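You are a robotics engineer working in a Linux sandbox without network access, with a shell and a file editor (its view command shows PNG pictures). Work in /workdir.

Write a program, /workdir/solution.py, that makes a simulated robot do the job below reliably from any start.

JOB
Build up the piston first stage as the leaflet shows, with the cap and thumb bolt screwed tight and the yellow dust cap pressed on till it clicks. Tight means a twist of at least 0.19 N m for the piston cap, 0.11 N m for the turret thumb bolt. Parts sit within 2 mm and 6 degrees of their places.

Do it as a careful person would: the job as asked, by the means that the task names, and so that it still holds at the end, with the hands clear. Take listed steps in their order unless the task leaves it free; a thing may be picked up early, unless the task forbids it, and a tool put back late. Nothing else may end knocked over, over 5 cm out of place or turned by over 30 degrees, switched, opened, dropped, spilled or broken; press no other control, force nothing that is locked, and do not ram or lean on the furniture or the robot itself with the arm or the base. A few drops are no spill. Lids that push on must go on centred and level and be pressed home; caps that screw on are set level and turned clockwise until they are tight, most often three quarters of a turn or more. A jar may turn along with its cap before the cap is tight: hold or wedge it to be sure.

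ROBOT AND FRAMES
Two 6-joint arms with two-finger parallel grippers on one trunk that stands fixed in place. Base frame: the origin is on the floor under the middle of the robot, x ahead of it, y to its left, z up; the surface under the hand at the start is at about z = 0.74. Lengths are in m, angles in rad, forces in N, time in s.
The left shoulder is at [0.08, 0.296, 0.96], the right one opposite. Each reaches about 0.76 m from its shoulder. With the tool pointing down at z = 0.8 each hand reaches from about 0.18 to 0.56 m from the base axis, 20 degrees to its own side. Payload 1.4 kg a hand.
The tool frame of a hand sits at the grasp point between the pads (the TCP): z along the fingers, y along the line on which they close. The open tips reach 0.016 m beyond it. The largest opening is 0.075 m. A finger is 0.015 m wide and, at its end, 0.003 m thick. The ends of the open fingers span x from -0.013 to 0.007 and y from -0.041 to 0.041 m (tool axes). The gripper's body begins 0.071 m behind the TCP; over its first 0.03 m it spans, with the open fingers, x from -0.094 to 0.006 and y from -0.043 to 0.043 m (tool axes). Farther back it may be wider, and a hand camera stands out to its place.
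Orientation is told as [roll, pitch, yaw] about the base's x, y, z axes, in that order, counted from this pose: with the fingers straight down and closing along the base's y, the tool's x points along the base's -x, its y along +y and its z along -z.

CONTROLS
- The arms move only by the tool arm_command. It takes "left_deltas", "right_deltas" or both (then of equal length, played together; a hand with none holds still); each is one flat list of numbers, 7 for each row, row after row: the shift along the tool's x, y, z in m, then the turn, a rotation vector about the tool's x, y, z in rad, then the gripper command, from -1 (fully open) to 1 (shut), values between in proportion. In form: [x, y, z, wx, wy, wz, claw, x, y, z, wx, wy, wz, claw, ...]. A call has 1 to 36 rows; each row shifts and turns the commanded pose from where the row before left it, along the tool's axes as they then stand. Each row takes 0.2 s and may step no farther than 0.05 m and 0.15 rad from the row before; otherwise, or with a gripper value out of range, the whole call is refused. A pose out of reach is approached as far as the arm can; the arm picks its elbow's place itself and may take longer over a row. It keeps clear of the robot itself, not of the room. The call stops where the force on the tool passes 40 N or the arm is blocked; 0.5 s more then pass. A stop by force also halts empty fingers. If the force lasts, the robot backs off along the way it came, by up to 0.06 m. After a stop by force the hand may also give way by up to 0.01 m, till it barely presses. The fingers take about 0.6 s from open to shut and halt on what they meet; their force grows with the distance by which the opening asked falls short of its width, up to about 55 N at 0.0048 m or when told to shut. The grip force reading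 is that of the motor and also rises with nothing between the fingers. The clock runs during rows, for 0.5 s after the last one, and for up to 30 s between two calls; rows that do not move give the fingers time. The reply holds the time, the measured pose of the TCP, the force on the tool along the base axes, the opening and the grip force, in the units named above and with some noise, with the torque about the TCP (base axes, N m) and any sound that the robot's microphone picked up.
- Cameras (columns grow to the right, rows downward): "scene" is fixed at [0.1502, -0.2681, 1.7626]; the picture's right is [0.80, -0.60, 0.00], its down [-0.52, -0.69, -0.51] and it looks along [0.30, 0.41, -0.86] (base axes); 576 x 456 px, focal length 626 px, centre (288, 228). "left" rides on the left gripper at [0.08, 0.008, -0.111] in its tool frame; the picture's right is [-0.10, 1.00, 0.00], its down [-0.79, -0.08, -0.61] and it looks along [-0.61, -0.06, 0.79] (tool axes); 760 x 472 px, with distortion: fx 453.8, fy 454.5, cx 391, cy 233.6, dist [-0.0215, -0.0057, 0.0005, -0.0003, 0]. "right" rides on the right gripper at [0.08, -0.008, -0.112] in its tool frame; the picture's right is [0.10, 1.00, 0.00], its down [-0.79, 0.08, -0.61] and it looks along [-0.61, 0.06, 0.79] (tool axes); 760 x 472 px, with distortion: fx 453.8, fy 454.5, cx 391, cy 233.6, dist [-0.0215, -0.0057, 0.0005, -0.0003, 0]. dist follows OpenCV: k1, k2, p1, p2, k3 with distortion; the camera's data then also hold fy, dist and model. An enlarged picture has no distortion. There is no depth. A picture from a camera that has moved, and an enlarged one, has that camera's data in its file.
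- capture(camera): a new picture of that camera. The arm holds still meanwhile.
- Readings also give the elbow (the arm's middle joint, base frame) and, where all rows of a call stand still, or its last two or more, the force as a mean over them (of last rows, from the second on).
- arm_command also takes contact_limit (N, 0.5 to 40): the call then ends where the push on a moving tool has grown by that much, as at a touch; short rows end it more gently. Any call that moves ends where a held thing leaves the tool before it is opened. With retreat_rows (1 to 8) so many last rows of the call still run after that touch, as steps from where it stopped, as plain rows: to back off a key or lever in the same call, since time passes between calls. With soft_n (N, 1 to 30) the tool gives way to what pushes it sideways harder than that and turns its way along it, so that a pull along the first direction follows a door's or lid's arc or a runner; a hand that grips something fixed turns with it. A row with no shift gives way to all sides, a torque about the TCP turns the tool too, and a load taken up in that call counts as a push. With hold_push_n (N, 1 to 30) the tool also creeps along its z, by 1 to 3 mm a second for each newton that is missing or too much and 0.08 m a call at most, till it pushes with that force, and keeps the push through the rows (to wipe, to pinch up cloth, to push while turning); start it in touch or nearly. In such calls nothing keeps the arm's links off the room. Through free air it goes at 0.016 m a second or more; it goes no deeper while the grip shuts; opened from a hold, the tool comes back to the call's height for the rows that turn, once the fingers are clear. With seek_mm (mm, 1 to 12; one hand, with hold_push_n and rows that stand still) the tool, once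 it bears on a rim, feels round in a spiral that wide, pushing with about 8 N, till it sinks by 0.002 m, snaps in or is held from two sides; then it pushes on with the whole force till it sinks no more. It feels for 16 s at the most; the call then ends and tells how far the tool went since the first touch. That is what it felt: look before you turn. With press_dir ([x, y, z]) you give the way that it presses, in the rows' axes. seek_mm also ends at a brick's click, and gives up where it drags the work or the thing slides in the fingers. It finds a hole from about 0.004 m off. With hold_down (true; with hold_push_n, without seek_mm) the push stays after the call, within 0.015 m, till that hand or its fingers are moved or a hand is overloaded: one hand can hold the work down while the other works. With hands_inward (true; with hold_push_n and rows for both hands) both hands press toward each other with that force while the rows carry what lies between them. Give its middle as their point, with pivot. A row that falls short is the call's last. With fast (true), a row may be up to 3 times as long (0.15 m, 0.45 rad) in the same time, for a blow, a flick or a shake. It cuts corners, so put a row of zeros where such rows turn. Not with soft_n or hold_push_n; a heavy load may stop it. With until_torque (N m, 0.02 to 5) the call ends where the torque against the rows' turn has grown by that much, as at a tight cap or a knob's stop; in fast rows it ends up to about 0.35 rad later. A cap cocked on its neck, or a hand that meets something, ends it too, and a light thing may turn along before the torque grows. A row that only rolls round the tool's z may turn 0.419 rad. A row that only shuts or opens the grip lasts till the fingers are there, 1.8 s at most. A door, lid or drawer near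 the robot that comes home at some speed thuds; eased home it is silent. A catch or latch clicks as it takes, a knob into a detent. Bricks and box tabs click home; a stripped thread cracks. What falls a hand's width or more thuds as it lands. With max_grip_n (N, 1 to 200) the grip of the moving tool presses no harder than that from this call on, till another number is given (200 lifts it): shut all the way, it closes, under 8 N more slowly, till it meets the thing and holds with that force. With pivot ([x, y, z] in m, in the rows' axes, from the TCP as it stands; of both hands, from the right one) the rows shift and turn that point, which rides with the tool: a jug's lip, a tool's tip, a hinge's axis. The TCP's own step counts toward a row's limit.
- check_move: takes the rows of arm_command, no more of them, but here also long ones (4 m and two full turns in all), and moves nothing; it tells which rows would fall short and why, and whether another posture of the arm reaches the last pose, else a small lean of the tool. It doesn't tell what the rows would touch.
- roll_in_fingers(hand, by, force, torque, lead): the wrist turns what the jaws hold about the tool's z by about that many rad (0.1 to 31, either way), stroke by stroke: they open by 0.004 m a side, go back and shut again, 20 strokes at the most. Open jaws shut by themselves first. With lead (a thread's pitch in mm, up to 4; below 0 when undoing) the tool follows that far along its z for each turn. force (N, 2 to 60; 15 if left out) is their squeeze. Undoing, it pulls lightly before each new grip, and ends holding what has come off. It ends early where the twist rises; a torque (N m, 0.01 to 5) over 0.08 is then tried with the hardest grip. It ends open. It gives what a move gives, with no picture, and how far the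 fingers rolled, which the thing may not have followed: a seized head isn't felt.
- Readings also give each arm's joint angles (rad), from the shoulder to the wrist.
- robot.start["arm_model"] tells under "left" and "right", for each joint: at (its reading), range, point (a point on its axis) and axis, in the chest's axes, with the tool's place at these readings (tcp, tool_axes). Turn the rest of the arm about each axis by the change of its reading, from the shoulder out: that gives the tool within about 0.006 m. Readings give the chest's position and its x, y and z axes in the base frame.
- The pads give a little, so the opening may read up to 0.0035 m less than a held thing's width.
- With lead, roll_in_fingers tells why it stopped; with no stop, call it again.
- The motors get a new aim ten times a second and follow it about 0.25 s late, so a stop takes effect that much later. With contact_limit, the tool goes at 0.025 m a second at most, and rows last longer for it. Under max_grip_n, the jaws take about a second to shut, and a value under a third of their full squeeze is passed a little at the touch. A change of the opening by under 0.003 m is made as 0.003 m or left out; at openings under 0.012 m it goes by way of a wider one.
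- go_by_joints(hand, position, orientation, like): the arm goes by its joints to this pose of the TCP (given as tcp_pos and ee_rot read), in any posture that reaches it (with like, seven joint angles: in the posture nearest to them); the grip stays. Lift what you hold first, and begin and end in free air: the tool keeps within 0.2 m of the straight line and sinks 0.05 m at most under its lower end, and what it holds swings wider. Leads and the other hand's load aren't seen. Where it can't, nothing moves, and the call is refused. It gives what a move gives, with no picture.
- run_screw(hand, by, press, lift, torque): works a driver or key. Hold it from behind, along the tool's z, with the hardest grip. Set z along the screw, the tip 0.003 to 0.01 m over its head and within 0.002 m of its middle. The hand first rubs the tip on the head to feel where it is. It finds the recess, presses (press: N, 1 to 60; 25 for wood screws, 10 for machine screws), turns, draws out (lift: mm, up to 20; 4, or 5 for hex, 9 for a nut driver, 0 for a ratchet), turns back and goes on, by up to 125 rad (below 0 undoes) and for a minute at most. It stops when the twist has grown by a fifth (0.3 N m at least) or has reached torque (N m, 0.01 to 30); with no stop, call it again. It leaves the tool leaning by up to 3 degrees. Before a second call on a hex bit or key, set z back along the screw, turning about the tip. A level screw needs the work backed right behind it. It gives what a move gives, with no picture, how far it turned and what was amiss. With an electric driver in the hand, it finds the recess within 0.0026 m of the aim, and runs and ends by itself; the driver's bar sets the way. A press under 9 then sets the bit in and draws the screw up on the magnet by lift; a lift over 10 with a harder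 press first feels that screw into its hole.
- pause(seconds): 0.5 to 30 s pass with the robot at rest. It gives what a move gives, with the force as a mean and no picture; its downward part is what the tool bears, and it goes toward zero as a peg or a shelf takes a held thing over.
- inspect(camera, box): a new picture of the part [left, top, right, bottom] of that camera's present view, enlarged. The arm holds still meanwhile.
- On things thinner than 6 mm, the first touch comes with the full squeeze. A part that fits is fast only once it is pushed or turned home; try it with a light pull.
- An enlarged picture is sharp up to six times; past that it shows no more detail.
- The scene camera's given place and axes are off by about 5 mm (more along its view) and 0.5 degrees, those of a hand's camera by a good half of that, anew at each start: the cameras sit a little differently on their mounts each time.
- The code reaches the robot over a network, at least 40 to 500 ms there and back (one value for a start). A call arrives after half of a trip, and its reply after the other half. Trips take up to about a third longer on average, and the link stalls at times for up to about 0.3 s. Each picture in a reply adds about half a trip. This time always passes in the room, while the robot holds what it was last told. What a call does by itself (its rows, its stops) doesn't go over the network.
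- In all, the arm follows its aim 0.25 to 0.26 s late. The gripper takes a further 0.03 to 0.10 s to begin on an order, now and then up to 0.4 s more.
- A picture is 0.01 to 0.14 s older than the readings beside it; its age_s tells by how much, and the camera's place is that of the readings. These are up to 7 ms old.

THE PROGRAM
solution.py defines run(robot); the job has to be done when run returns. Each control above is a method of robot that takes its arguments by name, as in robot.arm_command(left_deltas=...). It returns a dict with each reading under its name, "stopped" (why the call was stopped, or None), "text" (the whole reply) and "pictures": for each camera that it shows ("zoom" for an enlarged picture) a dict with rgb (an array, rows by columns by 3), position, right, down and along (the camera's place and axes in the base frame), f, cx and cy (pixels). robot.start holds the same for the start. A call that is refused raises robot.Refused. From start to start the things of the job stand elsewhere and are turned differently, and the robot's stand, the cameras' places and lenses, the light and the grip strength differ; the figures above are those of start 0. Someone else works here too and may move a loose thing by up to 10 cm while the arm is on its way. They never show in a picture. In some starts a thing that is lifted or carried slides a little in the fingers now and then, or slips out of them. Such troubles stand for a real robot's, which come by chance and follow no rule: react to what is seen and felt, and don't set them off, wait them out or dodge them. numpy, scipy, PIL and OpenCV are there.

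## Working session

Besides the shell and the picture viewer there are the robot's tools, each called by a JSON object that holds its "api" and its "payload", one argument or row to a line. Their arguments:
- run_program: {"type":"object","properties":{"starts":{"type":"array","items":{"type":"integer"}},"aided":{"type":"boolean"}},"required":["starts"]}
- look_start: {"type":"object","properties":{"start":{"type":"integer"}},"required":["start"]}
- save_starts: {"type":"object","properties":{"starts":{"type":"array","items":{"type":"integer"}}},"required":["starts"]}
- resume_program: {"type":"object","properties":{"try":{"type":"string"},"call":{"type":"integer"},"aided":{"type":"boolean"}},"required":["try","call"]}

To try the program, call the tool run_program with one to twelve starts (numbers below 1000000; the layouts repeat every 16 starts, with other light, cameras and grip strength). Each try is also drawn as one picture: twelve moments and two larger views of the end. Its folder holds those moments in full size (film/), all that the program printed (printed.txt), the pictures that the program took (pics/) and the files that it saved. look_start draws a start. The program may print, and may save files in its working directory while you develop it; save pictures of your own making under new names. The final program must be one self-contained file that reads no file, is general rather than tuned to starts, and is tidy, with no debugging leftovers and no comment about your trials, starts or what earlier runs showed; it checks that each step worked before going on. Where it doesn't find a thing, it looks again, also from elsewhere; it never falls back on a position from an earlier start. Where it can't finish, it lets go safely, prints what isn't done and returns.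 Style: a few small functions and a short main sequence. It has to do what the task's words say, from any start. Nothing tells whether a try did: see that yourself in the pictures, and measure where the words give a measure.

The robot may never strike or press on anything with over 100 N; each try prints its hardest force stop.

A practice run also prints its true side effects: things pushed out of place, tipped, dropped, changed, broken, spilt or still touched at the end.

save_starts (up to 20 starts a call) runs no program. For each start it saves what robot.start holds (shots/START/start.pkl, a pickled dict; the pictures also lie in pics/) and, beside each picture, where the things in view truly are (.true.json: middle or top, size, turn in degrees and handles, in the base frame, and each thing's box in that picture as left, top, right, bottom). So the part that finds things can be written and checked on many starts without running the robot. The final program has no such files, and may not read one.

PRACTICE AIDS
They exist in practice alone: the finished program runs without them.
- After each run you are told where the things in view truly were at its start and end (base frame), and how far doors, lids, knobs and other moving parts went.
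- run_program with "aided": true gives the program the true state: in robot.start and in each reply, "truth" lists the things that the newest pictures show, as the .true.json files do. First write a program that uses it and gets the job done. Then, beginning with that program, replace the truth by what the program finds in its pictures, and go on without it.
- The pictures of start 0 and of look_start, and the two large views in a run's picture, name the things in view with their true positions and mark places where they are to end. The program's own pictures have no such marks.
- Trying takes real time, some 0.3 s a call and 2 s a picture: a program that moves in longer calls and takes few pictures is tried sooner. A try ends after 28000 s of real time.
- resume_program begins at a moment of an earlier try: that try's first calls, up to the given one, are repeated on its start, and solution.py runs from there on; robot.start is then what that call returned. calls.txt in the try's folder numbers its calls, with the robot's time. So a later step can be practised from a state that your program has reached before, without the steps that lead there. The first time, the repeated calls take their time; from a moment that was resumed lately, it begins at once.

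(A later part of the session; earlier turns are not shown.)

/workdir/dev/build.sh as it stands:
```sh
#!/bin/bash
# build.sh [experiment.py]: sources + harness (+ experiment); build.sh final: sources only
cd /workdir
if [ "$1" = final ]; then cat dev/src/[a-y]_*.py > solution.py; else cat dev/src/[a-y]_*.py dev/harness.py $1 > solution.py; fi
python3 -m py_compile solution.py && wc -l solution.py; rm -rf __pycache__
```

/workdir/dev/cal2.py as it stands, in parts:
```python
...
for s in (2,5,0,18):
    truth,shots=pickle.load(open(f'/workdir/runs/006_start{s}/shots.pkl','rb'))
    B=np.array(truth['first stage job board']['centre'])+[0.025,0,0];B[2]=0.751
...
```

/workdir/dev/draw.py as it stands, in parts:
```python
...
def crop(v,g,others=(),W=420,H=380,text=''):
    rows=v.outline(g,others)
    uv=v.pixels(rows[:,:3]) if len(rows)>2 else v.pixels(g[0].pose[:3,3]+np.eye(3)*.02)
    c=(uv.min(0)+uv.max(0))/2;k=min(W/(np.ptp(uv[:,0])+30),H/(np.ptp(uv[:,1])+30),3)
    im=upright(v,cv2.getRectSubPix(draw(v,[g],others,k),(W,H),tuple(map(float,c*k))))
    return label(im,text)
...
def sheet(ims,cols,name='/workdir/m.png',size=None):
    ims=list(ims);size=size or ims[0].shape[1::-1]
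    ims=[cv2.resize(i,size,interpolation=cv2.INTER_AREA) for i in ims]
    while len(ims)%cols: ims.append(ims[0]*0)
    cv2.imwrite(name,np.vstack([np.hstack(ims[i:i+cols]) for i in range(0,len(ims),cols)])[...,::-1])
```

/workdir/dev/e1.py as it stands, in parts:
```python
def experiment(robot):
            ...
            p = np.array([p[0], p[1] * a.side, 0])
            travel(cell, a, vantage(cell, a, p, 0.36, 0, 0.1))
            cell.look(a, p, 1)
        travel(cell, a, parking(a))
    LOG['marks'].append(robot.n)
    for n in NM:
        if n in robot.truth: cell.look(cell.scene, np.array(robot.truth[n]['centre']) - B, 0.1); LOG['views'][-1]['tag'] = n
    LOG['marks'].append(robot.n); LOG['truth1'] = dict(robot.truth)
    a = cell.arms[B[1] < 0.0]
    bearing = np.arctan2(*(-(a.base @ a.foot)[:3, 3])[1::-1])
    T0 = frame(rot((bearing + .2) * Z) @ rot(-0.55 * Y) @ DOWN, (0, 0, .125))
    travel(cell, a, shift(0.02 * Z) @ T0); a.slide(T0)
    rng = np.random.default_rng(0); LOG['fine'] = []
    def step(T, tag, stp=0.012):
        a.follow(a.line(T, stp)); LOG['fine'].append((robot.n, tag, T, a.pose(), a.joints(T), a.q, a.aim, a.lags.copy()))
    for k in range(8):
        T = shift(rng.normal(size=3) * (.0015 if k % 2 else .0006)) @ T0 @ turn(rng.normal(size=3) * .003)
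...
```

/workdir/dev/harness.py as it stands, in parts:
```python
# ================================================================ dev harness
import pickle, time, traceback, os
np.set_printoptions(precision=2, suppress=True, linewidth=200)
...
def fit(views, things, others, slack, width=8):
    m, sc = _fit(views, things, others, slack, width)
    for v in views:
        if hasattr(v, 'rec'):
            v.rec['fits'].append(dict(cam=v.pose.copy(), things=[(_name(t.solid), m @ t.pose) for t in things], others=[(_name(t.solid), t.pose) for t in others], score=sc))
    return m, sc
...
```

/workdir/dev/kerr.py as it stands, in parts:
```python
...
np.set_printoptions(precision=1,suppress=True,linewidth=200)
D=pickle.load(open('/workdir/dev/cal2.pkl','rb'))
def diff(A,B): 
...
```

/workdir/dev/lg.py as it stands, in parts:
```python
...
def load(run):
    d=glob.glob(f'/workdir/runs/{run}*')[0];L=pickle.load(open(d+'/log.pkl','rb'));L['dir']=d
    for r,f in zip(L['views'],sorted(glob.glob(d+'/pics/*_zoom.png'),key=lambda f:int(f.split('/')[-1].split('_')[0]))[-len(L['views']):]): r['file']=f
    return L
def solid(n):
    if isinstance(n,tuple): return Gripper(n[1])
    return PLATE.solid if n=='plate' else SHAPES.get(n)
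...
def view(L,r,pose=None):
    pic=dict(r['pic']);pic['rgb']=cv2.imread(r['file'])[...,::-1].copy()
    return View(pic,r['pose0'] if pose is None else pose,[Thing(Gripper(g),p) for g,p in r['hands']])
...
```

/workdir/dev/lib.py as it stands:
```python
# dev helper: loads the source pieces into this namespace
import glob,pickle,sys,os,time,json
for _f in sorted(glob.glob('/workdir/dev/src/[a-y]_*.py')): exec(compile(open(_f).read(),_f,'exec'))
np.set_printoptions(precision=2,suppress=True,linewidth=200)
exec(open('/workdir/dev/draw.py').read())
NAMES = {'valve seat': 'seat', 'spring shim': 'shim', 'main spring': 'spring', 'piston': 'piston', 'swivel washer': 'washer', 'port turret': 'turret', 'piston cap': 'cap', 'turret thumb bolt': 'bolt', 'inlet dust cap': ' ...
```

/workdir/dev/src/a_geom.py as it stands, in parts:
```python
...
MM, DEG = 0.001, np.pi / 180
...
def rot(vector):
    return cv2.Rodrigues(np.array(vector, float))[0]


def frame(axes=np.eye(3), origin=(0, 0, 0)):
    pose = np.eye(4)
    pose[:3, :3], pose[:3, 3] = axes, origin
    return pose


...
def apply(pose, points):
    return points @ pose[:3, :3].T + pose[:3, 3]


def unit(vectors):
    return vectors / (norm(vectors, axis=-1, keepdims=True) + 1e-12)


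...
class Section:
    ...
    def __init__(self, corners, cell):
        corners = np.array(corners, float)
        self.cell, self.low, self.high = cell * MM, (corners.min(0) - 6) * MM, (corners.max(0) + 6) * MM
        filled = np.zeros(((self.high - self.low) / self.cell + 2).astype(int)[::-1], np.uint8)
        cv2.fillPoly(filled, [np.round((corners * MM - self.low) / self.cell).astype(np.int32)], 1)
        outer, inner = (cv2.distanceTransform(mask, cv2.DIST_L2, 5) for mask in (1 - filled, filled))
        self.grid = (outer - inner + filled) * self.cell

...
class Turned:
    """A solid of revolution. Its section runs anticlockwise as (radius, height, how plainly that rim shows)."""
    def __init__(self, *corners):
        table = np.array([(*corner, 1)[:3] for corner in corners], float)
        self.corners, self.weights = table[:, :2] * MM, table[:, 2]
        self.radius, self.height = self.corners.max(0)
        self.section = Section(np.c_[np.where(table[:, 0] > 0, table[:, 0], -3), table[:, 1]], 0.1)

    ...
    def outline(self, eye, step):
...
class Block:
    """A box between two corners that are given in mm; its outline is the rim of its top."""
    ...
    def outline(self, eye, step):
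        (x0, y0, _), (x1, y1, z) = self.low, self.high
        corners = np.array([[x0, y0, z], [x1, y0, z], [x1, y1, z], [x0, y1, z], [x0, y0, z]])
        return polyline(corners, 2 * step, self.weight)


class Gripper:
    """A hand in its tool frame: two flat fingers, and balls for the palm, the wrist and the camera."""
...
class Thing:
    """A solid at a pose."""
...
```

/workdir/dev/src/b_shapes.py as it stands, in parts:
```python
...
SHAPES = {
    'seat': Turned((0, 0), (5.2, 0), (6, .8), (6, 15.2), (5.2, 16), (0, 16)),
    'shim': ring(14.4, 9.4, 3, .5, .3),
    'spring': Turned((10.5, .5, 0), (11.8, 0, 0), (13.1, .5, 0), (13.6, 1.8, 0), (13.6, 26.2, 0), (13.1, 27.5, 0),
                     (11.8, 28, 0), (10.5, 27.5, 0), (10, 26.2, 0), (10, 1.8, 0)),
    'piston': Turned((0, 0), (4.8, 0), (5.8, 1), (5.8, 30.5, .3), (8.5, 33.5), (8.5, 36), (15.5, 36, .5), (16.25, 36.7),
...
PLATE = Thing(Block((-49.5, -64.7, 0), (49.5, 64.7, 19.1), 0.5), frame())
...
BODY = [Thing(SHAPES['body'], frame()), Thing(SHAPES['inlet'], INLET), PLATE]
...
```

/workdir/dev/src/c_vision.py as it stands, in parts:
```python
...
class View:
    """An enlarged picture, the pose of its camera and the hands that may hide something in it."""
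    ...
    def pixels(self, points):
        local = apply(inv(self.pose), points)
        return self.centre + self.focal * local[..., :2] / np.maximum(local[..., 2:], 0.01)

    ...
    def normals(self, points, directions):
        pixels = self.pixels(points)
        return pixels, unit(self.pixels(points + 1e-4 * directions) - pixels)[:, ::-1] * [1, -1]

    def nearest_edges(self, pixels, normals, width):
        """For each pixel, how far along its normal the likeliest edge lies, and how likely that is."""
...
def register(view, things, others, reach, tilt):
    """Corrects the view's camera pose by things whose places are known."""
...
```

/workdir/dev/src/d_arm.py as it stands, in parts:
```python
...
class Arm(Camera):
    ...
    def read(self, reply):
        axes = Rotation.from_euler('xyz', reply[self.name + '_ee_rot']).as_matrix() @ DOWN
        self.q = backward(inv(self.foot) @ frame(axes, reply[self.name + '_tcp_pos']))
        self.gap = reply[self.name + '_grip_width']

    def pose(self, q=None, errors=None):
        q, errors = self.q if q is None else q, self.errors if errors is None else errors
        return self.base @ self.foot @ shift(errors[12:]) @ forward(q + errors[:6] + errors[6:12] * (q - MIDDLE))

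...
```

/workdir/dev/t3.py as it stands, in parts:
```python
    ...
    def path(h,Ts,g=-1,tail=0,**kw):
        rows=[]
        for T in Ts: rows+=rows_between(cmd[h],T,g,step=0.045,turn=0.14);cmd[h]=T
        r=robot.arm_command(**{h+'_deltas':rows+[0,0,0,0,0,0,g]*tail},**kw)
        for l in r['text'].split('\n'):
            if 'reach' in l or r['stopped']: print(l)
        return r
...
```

View /workdir/m.png

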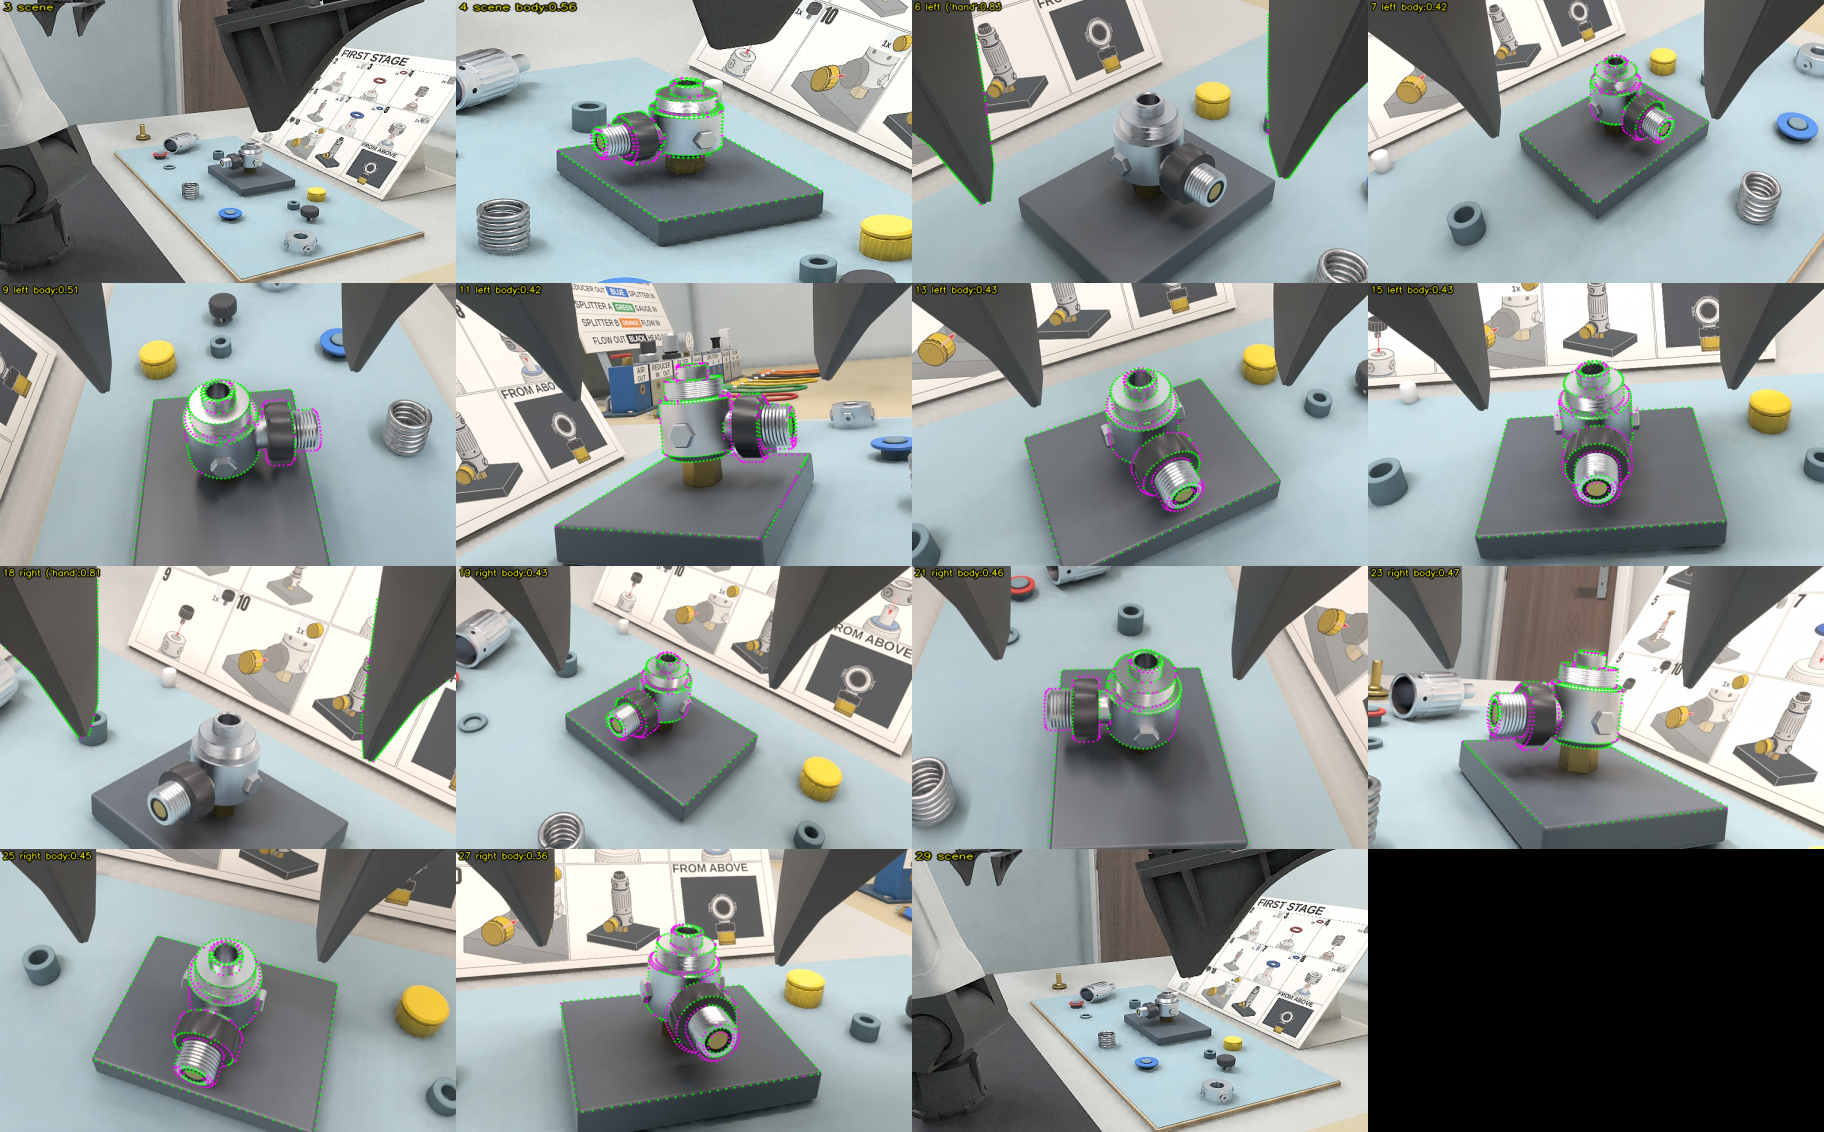

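```bash
cd /workdir; cat >> dev/draw.py <<'E'
def rectify(v,origin,u,w,ru,rw,k=8,gamma=.7):
    """picture on the plane origin + a*u + b*w, a in ru, b in rw (mm), with a 5 mm grid"""
    a=np.arange(ru[0],ru[1],1/k);b=np.arange(rw[1],rw[0],-1/k)
    P=np.array(origin)+MM*(a[None,:,None]*np.array(u)+b[:,None,None]*np.array(w))
    im=cv2.remap((255*(v.rgb/255.)**gamma).astype(np.uint8),v.pixels(P).astype(np.float32),None,cv2.INTER_CUBIC)
    for x in range(ru[0]//5*5,ru[1],5):
        for y in range(rw[0]//5*5,rw[1],5):
            p=(int(round((x-ru[0])*k)),int(round((rw[1]-y)*k)));cv2.drawMarker(im,p,(255,0,0),0,7 if x%10==0 and y%10==0 else 3)
            if y==rw[0]//5*5+5 and x%10==0: cv2.putText(im,str(x),(p[0]-10,p[1]+18),0,.45,(255,0,0))
            if x==ru[0]//5*5+5 and y%10==0: cv2.putText(im,str(y),(p[0]-34,p[1]+4),0,.45,(255,0,0))
    return im
E
cat > /tmp/a.py <<'E'
import sys;sys.path.insert(0,'/workdir/dev')
from lg import *
L=load('009');ims=[]
for n in (11,23,9,21):
    r=[r for r in L['views'] if r['n']==n][0];v=view(L,r);register(v,[BODY[0],BODY[2]],[BODY[1]],.02,.04)
    d=unit((v.pose[:3,3]-[-.04,0,.05])*[0,1,1]);w=np.cross(X,d);w*=np.sign(w[2]);print(d,v.pose[:3,3])
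    ims.append(rectify(v,(0,0,.05),X,w,(-65,35),(-35,35),9))
sheet(ims,2)
E
python3 /tmp/a.py
```

```text
[-0.    0.98  0.19] [-0.1   0.24  0.1 ]
[-0.   -0.98  0.21] [-0.13 -0.22  0.1 ]
[0.   0.65 0.76] [-0.01  0.17  0.25]
[ 0.   -0.67  0.74] [-0.03 -0.18  0.25]
```

View /workdir/m.png

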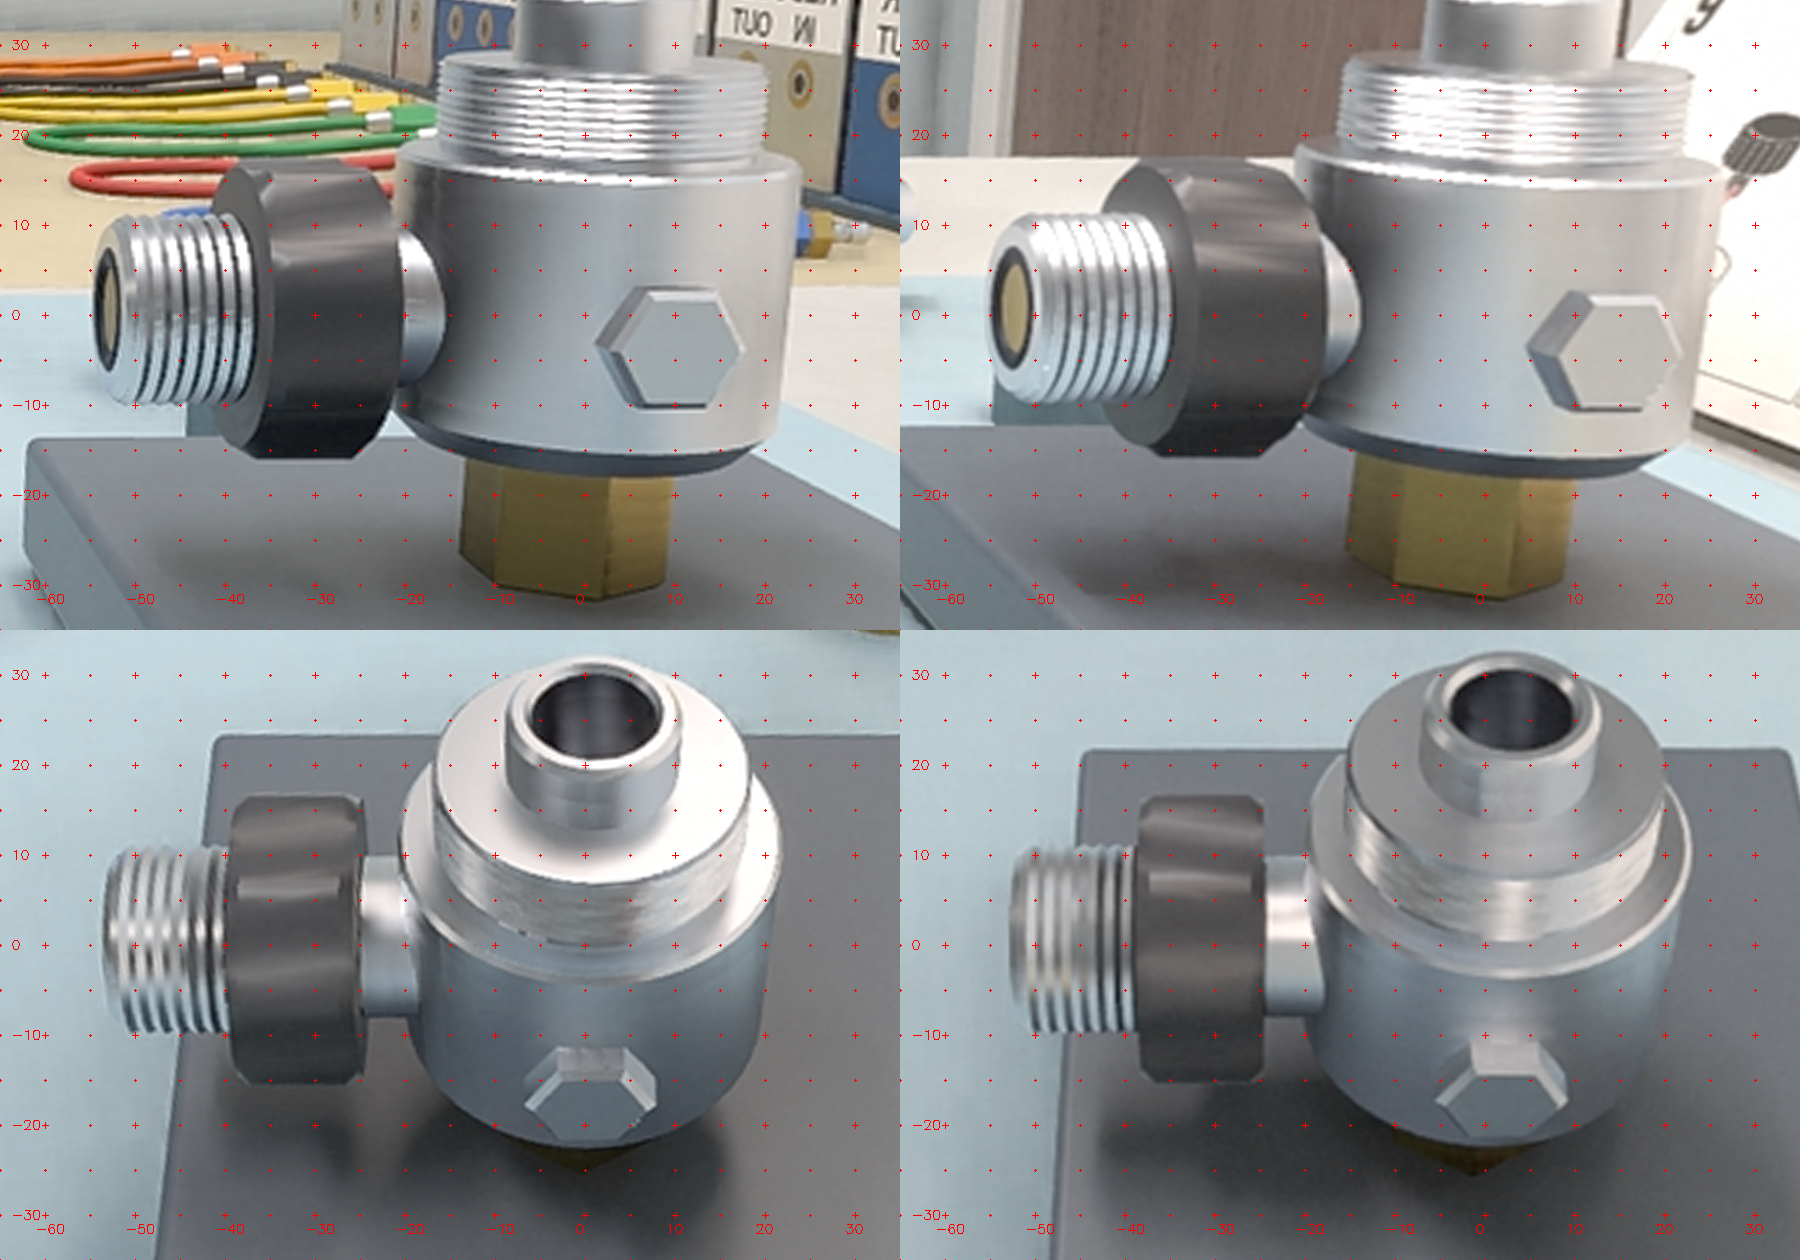

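```bash
cd /workdir; python3 - <<'E'
s=open('dev/src/b_shapes.py').read()
a=s.index("    'body':");b=s.index("PLATE =")
s=s[:a]+"""    'body': Turned((0, 20), (11, 20, 0), (11, 35.5, 0), (16.5, 35.5, 0), (20, 39), (20, 67), (19, 68), (16.25, 68, .3),
                   (16.25, 77.7, 0), (16, 78), (8.75, 78, .5), (8.75, 85.2), (8, 86), (7.3, 86), (6.4, 85.1),
                   (6.4, 50, 0), (0, 50)),
    'inlet': Turned((0, 18), (9, 18, 0), (9, 24.7, 0), (15, 24.7, 0), (16.2, 26, 0), (16.2, 37.7, 0), (15, 39, .3),
                    (10.35, 39, .3), (10.35, 51.5, 0), (9, 53, .5), (7, 53), (5, 53), (0, 53)),
}
INLET = frame(rot(-90 * DEG * Y), 50.9 * MM * Z)
"""+s[b:]
open('dev/src/b_shapes.py','w').write(s)
E
cat > dev/ba2.py <<'E'
# bundle adjustment of sections. data: list of (view, group of things, others); the group moves rigidly per view
import sys;sys.path.insert(0,'/workdir/dev')
from lg import *
def rebuild(s,c): Turned.__init__(s,*[(max(r,0)/MM if r0>0 else 0,z/MM,w) for (r,z),(r0,_),w in zip(c,s.corners,s.weights)])
def adjust(data,width,fixed=(),prior=.3,slack=[.004]*3+[.02]*3,freeze=()):
    solids=[]
    for v,g,o in data:
        for t in g:
            if t.solid not in solids: solids.append(t.solid)
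    off={};N=1
    for s in solids: off[s]=N;N+=2*len(s.corners) if isinstance(s,Turned) else 3
    H=np.eye(N)/(prior*MM)**2;b=np.zeros(N);stats={};scores=[]
    for n,k,a in fixed:
        if SHAPES[n] in off: i=off[SHAPES[n]]+2*k+a;H[i,i]*=1e8
    for s in solids:
        if s in freeze:
            for i in range(off[s],off[s]+(2*len(s.corners) if isinstance(s,Turned) else 3)): H[i,i]*=1e8
    for v,g,o in data:
        m,sc=fit([v],g,o,slack,max(width,2.5));scores.append(sc)
        v.pose=inv(m)@v.pose
        for t in o+v.hands:
            if not any(t is x for x in BODY): t.pose=inv(m)@t.pose
        JP,JS,EE,WW=[],[],[],[]
        for t in g:
            rows=v.outline([t],[x for x in g if x is not t]+o)
            if len(rows)<3: continue
            P=rows[:,:3];uv,n=v.normals(P,rows[:,3:6]);e,l=v.nearest_edges(uv,n,width)
            S=np.stack([((v.pixels(P+1e-5*a)-uv)*n).sum(1)*1e5 for a in(X,Y,Z)],1)
            Js=np.zeros((len(P),N));loc=apply(inv(t.pose),P);Sl=S@t.pose[:3,:3];s=t.solid;I=np.arange(len(P))
            if isinstance(s,Turned):
                rz=np.c_[np.hypot(loc[:,0],loc[:,1]),loc[:,2]];sr=(Sl*unit(loc*[1,1,0])).sum(1)
                c=s.corners;d=np.roll(c,-1,0)-c;u=np.clip(((rz[:,None]-c)*d).sum(2)/(d*d).sum(1),0,1)
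                k=norm(rz[:,None]-c-u[...,None]*d,axis=2).argmin(1);u=u[I,k];k1=(k+1)%len(c)
                for kk,w in((k,1-u),(k1,u)):
                    Js[I,off[s]+2*kk]+=sr*w;Js[I,off[s]+2*kk+1]+=Sl[:,2]*w
                for a,b_,uu,ll,ww in zip(k,k1,u,l,rows[:,6]): stats.setdefault((s,a if uu<.999 else b_,'s' if .001<uu<.999 else 'o' if ww==1 and s.weights[a if uu<.999 else b_]!=1 else 'c'),[]).append(ll)
                if s is SHAPES['inlet']: Js[:,0]=S[:,2]
            else:
                onx=np.abs(rows[:,4])>.5;Js[:,off[s]]=Sl[:,0]*np.sign(loc[:,0])*onx;Js[:,off[s]+1]=Sl[:,1]*np.sign(loc[:,1])*~onx;Js[:,off[s]+2]=Sl[:,2]
            JP.append(np.c_[S,np.cross(P-g[0].pose[:3,3],S)]);JS.append(Js);EE.append(e);WW.append(l*np.maximum(rows[:,6],.3)/max(width,1.5)**2)
        if not JP: continue
        Jp,Js,e,W=np.vstack(JP),np.vstack(JS),np.concatenate(EE),np.concatenate(WW)
        A=Jp.T@(W[:,None]*Jp)+np.diag(np.array(slack)**-2.);C=Jp.T@(W[:,None]*Js)
        H+=Js.T@(W[:,None]*Js)-C.T@np.linalg.solve(A,C);b+=Js.T@(W*e)-C.T@np.linalg.solve(A,Jp.T@(W*e))
    x=np.linalg.solve(H,b);INLET[2,3]+=x[0]
    for s in solids:
        if isinstance(s,Turned): rebuild(s,s.corners+x[off[s]:off[s]+2*len(s.corners)].reshape(-1,2))
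        else: d=x[off[s]:off[s]+3];s.high=s.high+d;s.low=s.low-d*[1,1,0]
    return stats,np.array(scores)
def report(name,stats):
    s=SHAPES[name];m=lambda k,t:(' %s%.2f'%(t,np.mean(stats[s,k,t])) if len(stats.get((s,k,t),[]))>10 else '')
    print(name,' '.join('(%.2f,%.2f|%s%s%s)'%(r/MM,z/MM,m(k,'c'),m(k,'o'),m(k,'s')) for k,(r,z) in enumerate(s.corners)))
E
cat > /tmp/a.py <<'E'
import sys;sys.path.insert(0,'/workdir/dev')
from ba2 import *
D=pickle.load(open('/workdir/dev/cal2.pkl','rb'));data=[];i=0
for s in (2,5,0,18):
    truth,shots=pickle.load(open(f'/workdir/runs/006_start{s}/shots.pkl','rb'))
    for x in shots:
        if x['tag']!='body': continue
        d=D[i];i+=1
        if i%3==0: continue
        W=inv(d[6]);v=View(x['pic'],W@d[7],[Thing(Gripper(.075),W@d[3])])
        if register(v,BODY,[],.004,.02)>.3: data.append((v,BODY,[]))
print(len(data))
for w in (3,2.5,2,2,1.5,1.5,1.2,1.2):
    st,sc=adjust(data,w,fixed=[('body',12,1),('body',4,0),('body',5,0)]);print(w,sc.mean(),INLET[2,3]*1000,PLATE.solid.high*1000)
report('body',st);report('inlet',st)
sheet([crop(v,[BODY[0],BODY[1]],[],600,520) for v,g,o in data[::10]][:6],3)
E
time python3 /tmp/a.py
```

```text
59
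3 0.4894098610117448 51.14821496363425 [49.09 64.23 19.6 ]
2.5 0.564372810973532 51.26735662763637 [48.87 63.91 19.96]
2 0.5858460526431555 51.32939292728916 [48.73 63.7  20.19]
2 0.5966655333467487 51.358498012314136 [48.66 63.59 20.32]
1.5 0.6010573397978598 51.39288751795778 [48.57 63.47 20.44]
1.5 0.6054063924108182 51.412623277069265 [48.53 63.4  20.49]
1.2 0.6077366712544824 51.44058848029925 [48.47 63.32 20.56]
1.2 0.6087375920892256 51.46123504218693 [48.45 63.28 20.6 ]
body (0.00,20.00|) (10.32,22.46| o0.29 s0.41) (10.91,35.50|) (14.84,36.14| o0.59 s0.70) (20.00,40.23| c0.65 s0.49) (20.00,67.57| c0.67) (19.64,68.45| c0.54) (16.18,69.63| c0.54 s0.67) (16.25,77.28| o0.70) (15.69,78.15| c0.67) (8.74,77.99| c0.34 s0.64) (8.83,84.94| c0.46) (8.02,86.00| c0.51) (6.83,86.00| c0.63) (6.29,84.98| c0.79) (6.40,50.00|) (0.00,50.00|)
inlet (0.00,18.00|) (8.51,17.99| o0.55 s0.41) (8.90,24.70|) (15.29,24.50| o0.61 s0.50) (16.06,26.64| o0.37 s0.51) (16.28,34.54| o0.32 s0.43) (15.21,37.68| c0.56 o0.62) (10.24,38.51| c0.87 s0.48) (10.17,49.32| o0.55 s0.67) (9.06,51.53| c0.50 o0.71) (6.68,51.54| c0.86) (4.71,51.16| c0.77 s0.52) (0.00,52.44|)
real	0m44.158s
user	1m16.055s
sys	0m0.758s
```

View /workdir/m.png

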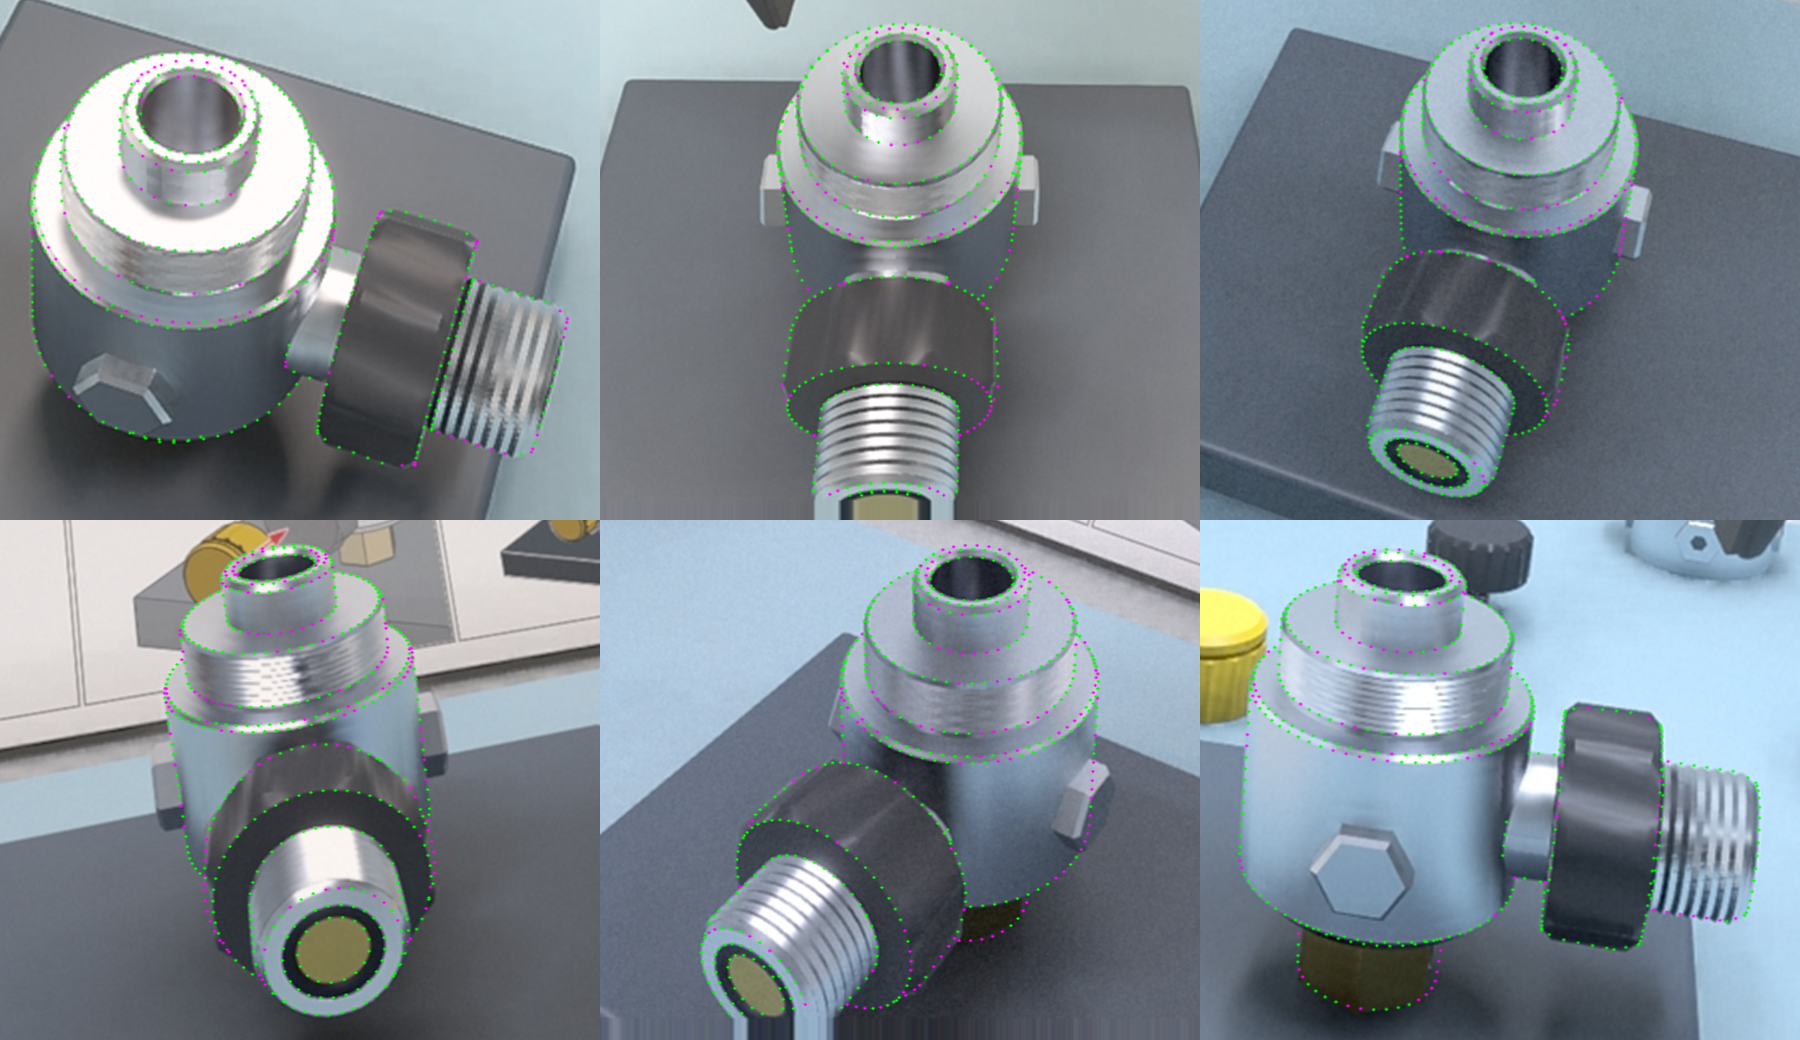

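```bash
cd /workdir; sed -i '1a import os;os.environ["OMP_NUM_THREADS"]=os.environ["OPENBLAS_NUM_THREADS"]="1"' dev/lib.py; echo "cv2.setNumThreads(1)" >> dev/lib.py
python3 - <<'E'
s=open('dev/src/b_shapes.py').read()
a=s.index("    'body':");b=s.index("BOARD =")
s=s[:a]+"""    'body': Turned((0, 19), (10.8, 19, 0), (10.8, 35, 0), (15.2, 35, 0), (20.45, 39.2), (20.45, 67.1), (20.1, 68),
                   (16.6, 69, .5), (16.6, 77.1), (16.05, 78), (8.95, 78, .3), (9, 84.9), (8.2, 86), (7, 86), (6.45, 85),
                   (6.45, 50, 0), (0, 50)),
    'inlet': Turned((0, 18), (8.8, 18, 0), (9, 25, 0), (15.6, 25, 0), (16.5, 27, 0), (16.6, 35.5, 0), (15.6, 38.6, .5),
                    (10.45, 39.2), (10.4, 50.5, 0), (9.25, 52.7, .5), (6.85, 52.7), (4.8, 52.4), (0, 52.4)),
}
INLET = frame(rot(-90 * DEG * Y), 50.7 * MM * Z)
PLATE = Thing(Block((-49.6, -64.7, 0), (49.6, 64.7, 19.1), 0.5), frame())
"""+s[b:]
open('dev/src/b_shapes.py','w').write(s)
s=open('dev/ba2.py').read()
s=s.replace("    for s in solids:\n        if s in freeze:","    if PLATE.solid in off: i=off[PLATE.solid]+1;H[i,i]*=1e8\n    for s in solids:\n        if s in freeze:")
open('dev/ba2.py','w').write(s)
E
sed -i "s/fixed=\[('body',12,1),('body',4,0),('body',5,0)\]/fixed=[('body',12,1)]/; s/for w in (3,2.5,2,2,1.5,1.5,1.2,1.2)/for w in (2,2,1.5,1.5,1.5,1.2,1.2,1.2)/" /tmp/a.py; time python3 /tmp/a.py
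```

```text
59
2 0.6014891449422212 50.704121887389874 [49.56 64.7  19.11]
2 0.6053443944387475 50.70753680449147 [49.55 64.7  19.12]
1.5 0.6046796084945517 50.69523489446429 [49.54 64.7  19.12]
1.5 0.6067759491525804 50.692747972190354 [49.54 64.7  19.12]
1.5 0.607954986312461 50.69330505656261 [49.54 64.7  19.12]
1.2 0.6076813242014134 50.69241683655388 [49.54 64.7  19.12]
1.2 0.6088696364158205 50.69611667789392 [49.54 64.7  19.12]
1.2 0.6091972524279226 50.69996469484659 [49.54 64.7  19.12]
body (0.00,19.00|) (10.48,18.91| o0.09 s0.37) (11.21,34.99|) (13.99,34.55| o0.57 s0.73) (20.44,39.22| c0.65 s0.50) (20.46,67.18| c0.68) (20.05,68.07| c0.54) (16.54,69.28| c0.54 s0.67) (16.59,77.24| c0.60) (16.04,77.98| c0.67) (8.93,77.81| c0.34 s0.65) (9.03,84.94| c0.46) (8.20,86.00| c0.51) (6.98,86.01| c0.63) (6.43,84.96| c0.79) (6.45,50.00|) (0.00,50.00|)
inlet (0.00,18.00|) (8.61,18.30| o0.58 s0.46) (9.15,24.99|) (15.66,25.05| o0.61 s0.47) (16.44,27.55| o0.35 s0.52) (16.66,34.88| o0.36 s0.41) (15.55,38.51| c0.56 o0.61) (10.48,39.36| c0.87 s0.47) (10.41,50.35| o0.54 s0.66) (9.27,52.67| c0.49 o0.71) (6.83,52.68| c0.85) (4.82,52.24| c0.76) (0.00,52.40|)
real	0m44.168s
user	0m43.484s
sys	0m0.660s
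```

```bash
cd /workdir; python3 - <<'E'
s=open('dev/src/b_shapes.py').read()
a=s.index("    'body':");b=s.index("INLET =")
s=s[:a]+"""    'body': Turned((0, 19), (11, 19, 0), (11, 34.6, 0), (14, 34.6, 0), (20.45, 39.2), (20.45, 67.2), (20.05, 68.1),
                   (16.55, 69.3, .7), (16.6, 77.25), (16.05, 78), (8.95, 77.8, .3), (9, 84.95, .6), (8.2, 86, .7),
                   (7, 86), (6.45, 85), (6.45, 50, 0), (0, 50)),
    'inlet': Turned((0, 18), (8.6, 18, 0), (9.15, 25, 0), (15.65, 25, 0), (16.45, 27.5, 0), (16.65, 34.9, 0),
                    (15.55, 38.5, .7), (10.5, 39.35), (10.4, 50.35, 0), (9.25, 52.7, .5), (6.85, 52.7), (4.8, 52.25),
                    (0, 52.25)),
}
"""+s[b:]
open('dev/src/b_shapes.py','w').write(s)
E
sed -i 's/cell.arms\[B\[1\] < 0.0\]/cell.arms[int(B[1] < 0.0)]/' dev/e1.py; sed -i 's/^import pickle, time, traceback, os/import pickle, time, traceback, os\ncv2.setNumThreads(1)/' dev/harness.py; dev/build.sh dev/e1.py
```

```text
763 solution.py
```

{"api": "run_program", "payload": {
  "starts": [0,3,4,10,14],
  "aided": true
}}

```text
start 0: the program ran to its end; ended at 135 s after 106 calls; force stops 0; side effects: none; picture: runs/010_start0/film.png
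truly, at the start (base frame, m): valve seat middle [0.357, 0.113, 0.748], turned 148.0 degrees; spring shim middle [0.435, 0.26, 0.761], turned -90.0 degrees; main spring middle [0.624, 0.32, 0.765], turned 59.0 degrees; piston middle [0.446, 0.173, 0.773], turned 70.0 degrees; swivel washer middle [0.43, -0.055, 0.761], turned -90.0 degrees; port turret middle [0.39, 0.049, 0.762], turned -77.0 degrees; piston cap middle [0.45, 0.341, 0.772], turned 9.0 degrees; turret thumb bolt middle [0.633, 0.242, 0.763], turned -47.0 degrees; inlet dust cap middle [0.61, -0.133, 0.761], turned 71.0 degrees; first stage body middle [0.53, 0.07, 0.794], turned -90.0 degrees; first stage job board middle [0.505, 0.07, 0.755], turned -90.0 degrees; red hose middle [0.652, -0.473, 0.744]; blue hose middle [0.652, -0.355, 0.744]
truly, at the end (base frame, m): valve seat middle [0.357, 0.113, 0.748], turned 148.0 degrees; spring shim middle [0.435, 0.26, 0.761], turned -90.0 degrees; main spring middle [0.624, 0.32, 0.765], turned 59.0 degrees; piston middle [0.446, 0.173, 0.773], turned 70.0 degrees; swivel washer middle [0.43, -0.055, 0.761], turned -90.0 degrees; port turret middle [0.39, 0.049, 0.762], turned -77.0 degrees; piston cap middle [0.45, 0.341, 0.772], turned 9.0 degrees; turret thumb bolt middle [0.633, 0.242, 0.763], turned -47.0 degrees; inlet dust cap middle [0.61, -0.133, 0.761], turned 71.0 degrees; first stage body middle [0.53, 0.07, 0.794], turned -90.0 degrees; first stage job board middle [0.505, 0.07, 0.755], turned -90.0 degrees; first stage leaflet middle [0.766, 0.019, 0.873], turned -92.0 degrees

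start 3: the program ran to its end; ended at 32 s after 25 calls; force stops 0; side effects: none; picture: runs/010_start3/film.png
truly, at the start (base frame, m): valve seat middle [0.642, 0.141, 0.759], turned -149.0 degrees; spring shim middle [0.435, 0.21, 0.761], turned -90.0 degrees; main spring middle [0.336, 0.091, 0.753], turned -84.0 degrees; piston middle [0.417, 0.089, 0.773], turned -7.0 degrees; swivel washer middle [0.43, -0.105, 0.761], turned -90.0 degrees; port turret middle [0.417, -0.24, 0.762], turned -36.0 degrees; piston cap middle [0.622, 0.048, 0.772], turned 178.0 degrees; turret thumb bolt middle [0.505, 0.208, 0.763], turned 110.0 degrees; inlet dust cap middle [0.418, -0.059, 0.761], turned -82.0 degrees; first stage body middle [0.53, 0.02, 0.794], turned -90.0 degrees; first stage job board middle [0.505, 0.02, 0.755], turned -90.0 degrees
truly, at the end (base frame, m): valve seat middle [0.642, 0.141, 0.759], turned -149.0 degrees; spring shim middle [0.435, 0.21, 0.761], turned -90.0 degrees; main spring middle [0.336, 0.091, 0.753], turned -84.0 degrees; piston middle [0.417, 0.089, 0.773], turned -7.0 degrees; swivel washer middle [0.43, -0.105, 0.761], turned -90.0 degrees; port turret middle [0.417, -0.24, 0.762], turned -36.0 degrees; piston cap middle [0.622, 0.048, 0.772], turned 178.0 degrees; turret thumb bolt middle [0.505, 0.208, 0.763], turned 110.0 degrees; inlet dust cap middle [0.418, -0.059, 0.761], turned -82.0 degrees; first stage job board middle [0.505, 0.02, 0.755], turned -90.0 degrees; first stage body middle [0.53, 0.02, 0.794], turned -90.0 degrees
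EXC ", line 651, in calibrate
    raise Trouble(f'the {arm.name} camera did not find the body')
<run_path>.Trouble: the left camera did not find the body

start 4: the program ran to its end; ended at 29 s after 25 calls; force stops 0; side effects: none; picture: runs/010_start4/film.png
truly, at the start (base frame, m): valve seat middle [0.312, 0.2, 0.759], turned -54.0 degrees; spring shim middle [0.335, 0.16, 0.761], turned -90.0 degrees; main spring middle [0.36, 0.116, 0.765], turned -84.0 degrees; piston middle [0.498, 0.211, 0.773], turned -179.0 degrees; swivel washer middle [0.33, -0.155, 0.761], turned -90.0 degrees; port turret middle [0.255, -0.063, 0.758], turned -105.0 degrees; piston cap middle [0.296, 0.02, 0.772], turned 78.0 degrees; turret thumb bolt middle [0.534, 0.157, 0.763], turned -74.0 degrees; inlet dust cap middle [0.269, -0.238, 0.761], turned -158.0 degrees; first stage body middle [0.43, -0.03, 0.794], turned -90.0 degrees; first stage job board middle [0.405, -0.03, 0.755], turned -90.0 degrees; first stage leaflet middle [0.692, -0.107, 0.873], turned -96.0 degrees
truly, at the end (base frame, m): valve seat middle [0.312, 0.2, 0.759], turned -54.0 degrees; spring shim middle [0.335, 0.16, 0.761], turned -90.0 degrees; main spring middle [0.36, 0.116, 0.765], turned -84.0 degrees; piston middle [0.498, 0.211, 0.773], turned -179.0 degrees; swivel washer middle [0.33, -0.155, 0.761], turned -90.0 degrees; port turret middle [0.255, -0.063, 0.758], turned -105.0 degrees; piston cap middle [0.296, 0.02, 0.772], turned 78.0 degrees; turret thumb bolt middle [0.534, 0.157, 0.763], turned -74.0 degrees; first stage body middle [0.43, -0.03, 0.794], turned -90.0 degrees; first stage job board middle [0.405, -0.03, 0.755], turned -90.0 degrees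; first stage leaflet middle [0.692, -0.107, 0.873], turned -96.0 degrees
EXC ", line 651, in calibrate
    raise Trouble(f'the {arm.name} camera did not find the body')
<run_path>.Trouble: the left camera did not find the body

start 10: the program ran to its end; ended at 242 s after 113 calls; force stops 0; side effects: none; picture: runs/010_start10/film.png
truly, at the start (base frame, m): valve seat middle [0.207, -0.051, 0.748], turned -143.0 degrees; spring shim middle [0.285, 0.11, 0.761], turned -90.0 degrees; main spring middle [0.317, 0.036, 0.765], turned -71.0 degrees; piston middle [0.269, -0.059, 0.773], turned 23.0 degrees; swivel washer middle [0.28, -0.205, 0.761], turned -90.0 degrees; port turret middle [0.245, -0.292, 0.762], turned -17.0 degrees; piston cap middle [0.277, 0.196, 0.772], turned -40.0 degrees; turret thumb bolt middle [0.413, -0.203, 0.763], turned -77.0 degrees; inlet dust cap middle [0.413, -0.266, 0.761], turned -102.0 degrees; first stage body middle [0.38, -0.08, 0.794], turned -90.0 degrees; first stage job board middle [0.355, -0.08, 0.755], turned -90.0 degrees; first stage leaflet middle [0.629, -0.136, 0.873], turned -95.0 degrees
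truly, at the end (base frame, m): valve seat middle [0.207, -0.051, 0.748], turned -143.0 degrees; spring shim middle [0.285, 0.11, 0.761], turned -90.0 degrees; main spring middle [0.317, 0.036, 0.765], turned -71.0 degrees; piston middle [0.269, -0.059, 0.773], turned 23.0 degrees; swivel washer middle [0.28, -0.205, 0.761], turned -90.0 degrees; port turret middle [0.245, -0.292, 0.762], turned -17.0 degrees; piston cap middle [0.277, 0.196, 0.772], turned -40.0 degrees; turret thumb bolt middle [0.413, -0.203, 0.763], turned -77.0 degrees; inlet dust cap middle [0.413, -0.266, 0.761], turned -102.0 degrees; first stage body middle [0.38, -0.08, 0.794], turned -90.0 degrees; first stage job board middle [0.355, -0.08, 0.755], turned -90.0 degrees; first stage leaflet middle [0.629, -0.136, 0.873], turned -95.0 degrees

start 14: the program ran to its end; ended at 180 s after 114 calls; force stops 0; side effects: none; picture: runs/010_start14/film.png
truly, at the start (base frame, m): valve seat middle [0.232, 0.023, 0.759], turned -43.0 degrees; spring shim middle [0.285, 0.11, 0.761], turned -90.0 degrees; main spring middle [0.341, 0.05, 0.765], turned -142.0 degrees; piston middle [0.444, -0.275, 0.773], turned 17.0 degrees; swivel washer middle [0.28, -0.205, 0.761], turned -90.0 degrees; port turret middle [0.24, -0.049, 0.762], turned 162.0 degrees; piston cap middle [0.458, 0.034, 0.772], turned -143.0 degrees; turret thumb bolt middle [0.474, 0.101, 0.763], turned 157.0 degrees; inlet dust cap middle [0.203, -0.195, 0.756], turned -79.0 degrees; first stage body middle [0.38, -0.08, 0.794], turned -90.0 degrees; first stage job board middle [0.355, -0.08, 0.755], turned -90.0 degrees; first stage leaflet middle [0.629, -0.077, 0.873], turned -88.0 degrees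; blue hose middle [0.502, -0.505, 0.744]
truly, at the end (base frame, m): valve seat middle [0.232, 0.023, 0.759], turned -43.0 degrees; spring shim middle [0.285, 0.11, 0.761], turned -90.0 degrees; main spring middle [0.341, 0.05, 0.765], turned -142.0 degrees; piston middle [0.444, -0.275, 0.773], turned 17.0 degrees; swivel washer middle [0.28, -0.205, 0.761], turned -90.0 degrees; port turret middle [0.24, -0.049, 0.762], turned 162.0 degrees; piston cap middle [0.458, 0.034, 0.772], turned -143.0 degrees; turret thumb bolt middle [0.474, 0.101, 0.763], turned 157.0 degrees; inlet dust cap middle [0.203, -0.195, 0.756], turned -79.0 degrees; first stage body middle [0.38, -0.08, 0.794], turned -90.0 degrees; first stage job board middle [0.355, -0.08, 0.755], turned -90.0 degrees; first stage leaflet middle [0.629, -0.077, 0.873], turned -88.0 degrees
```

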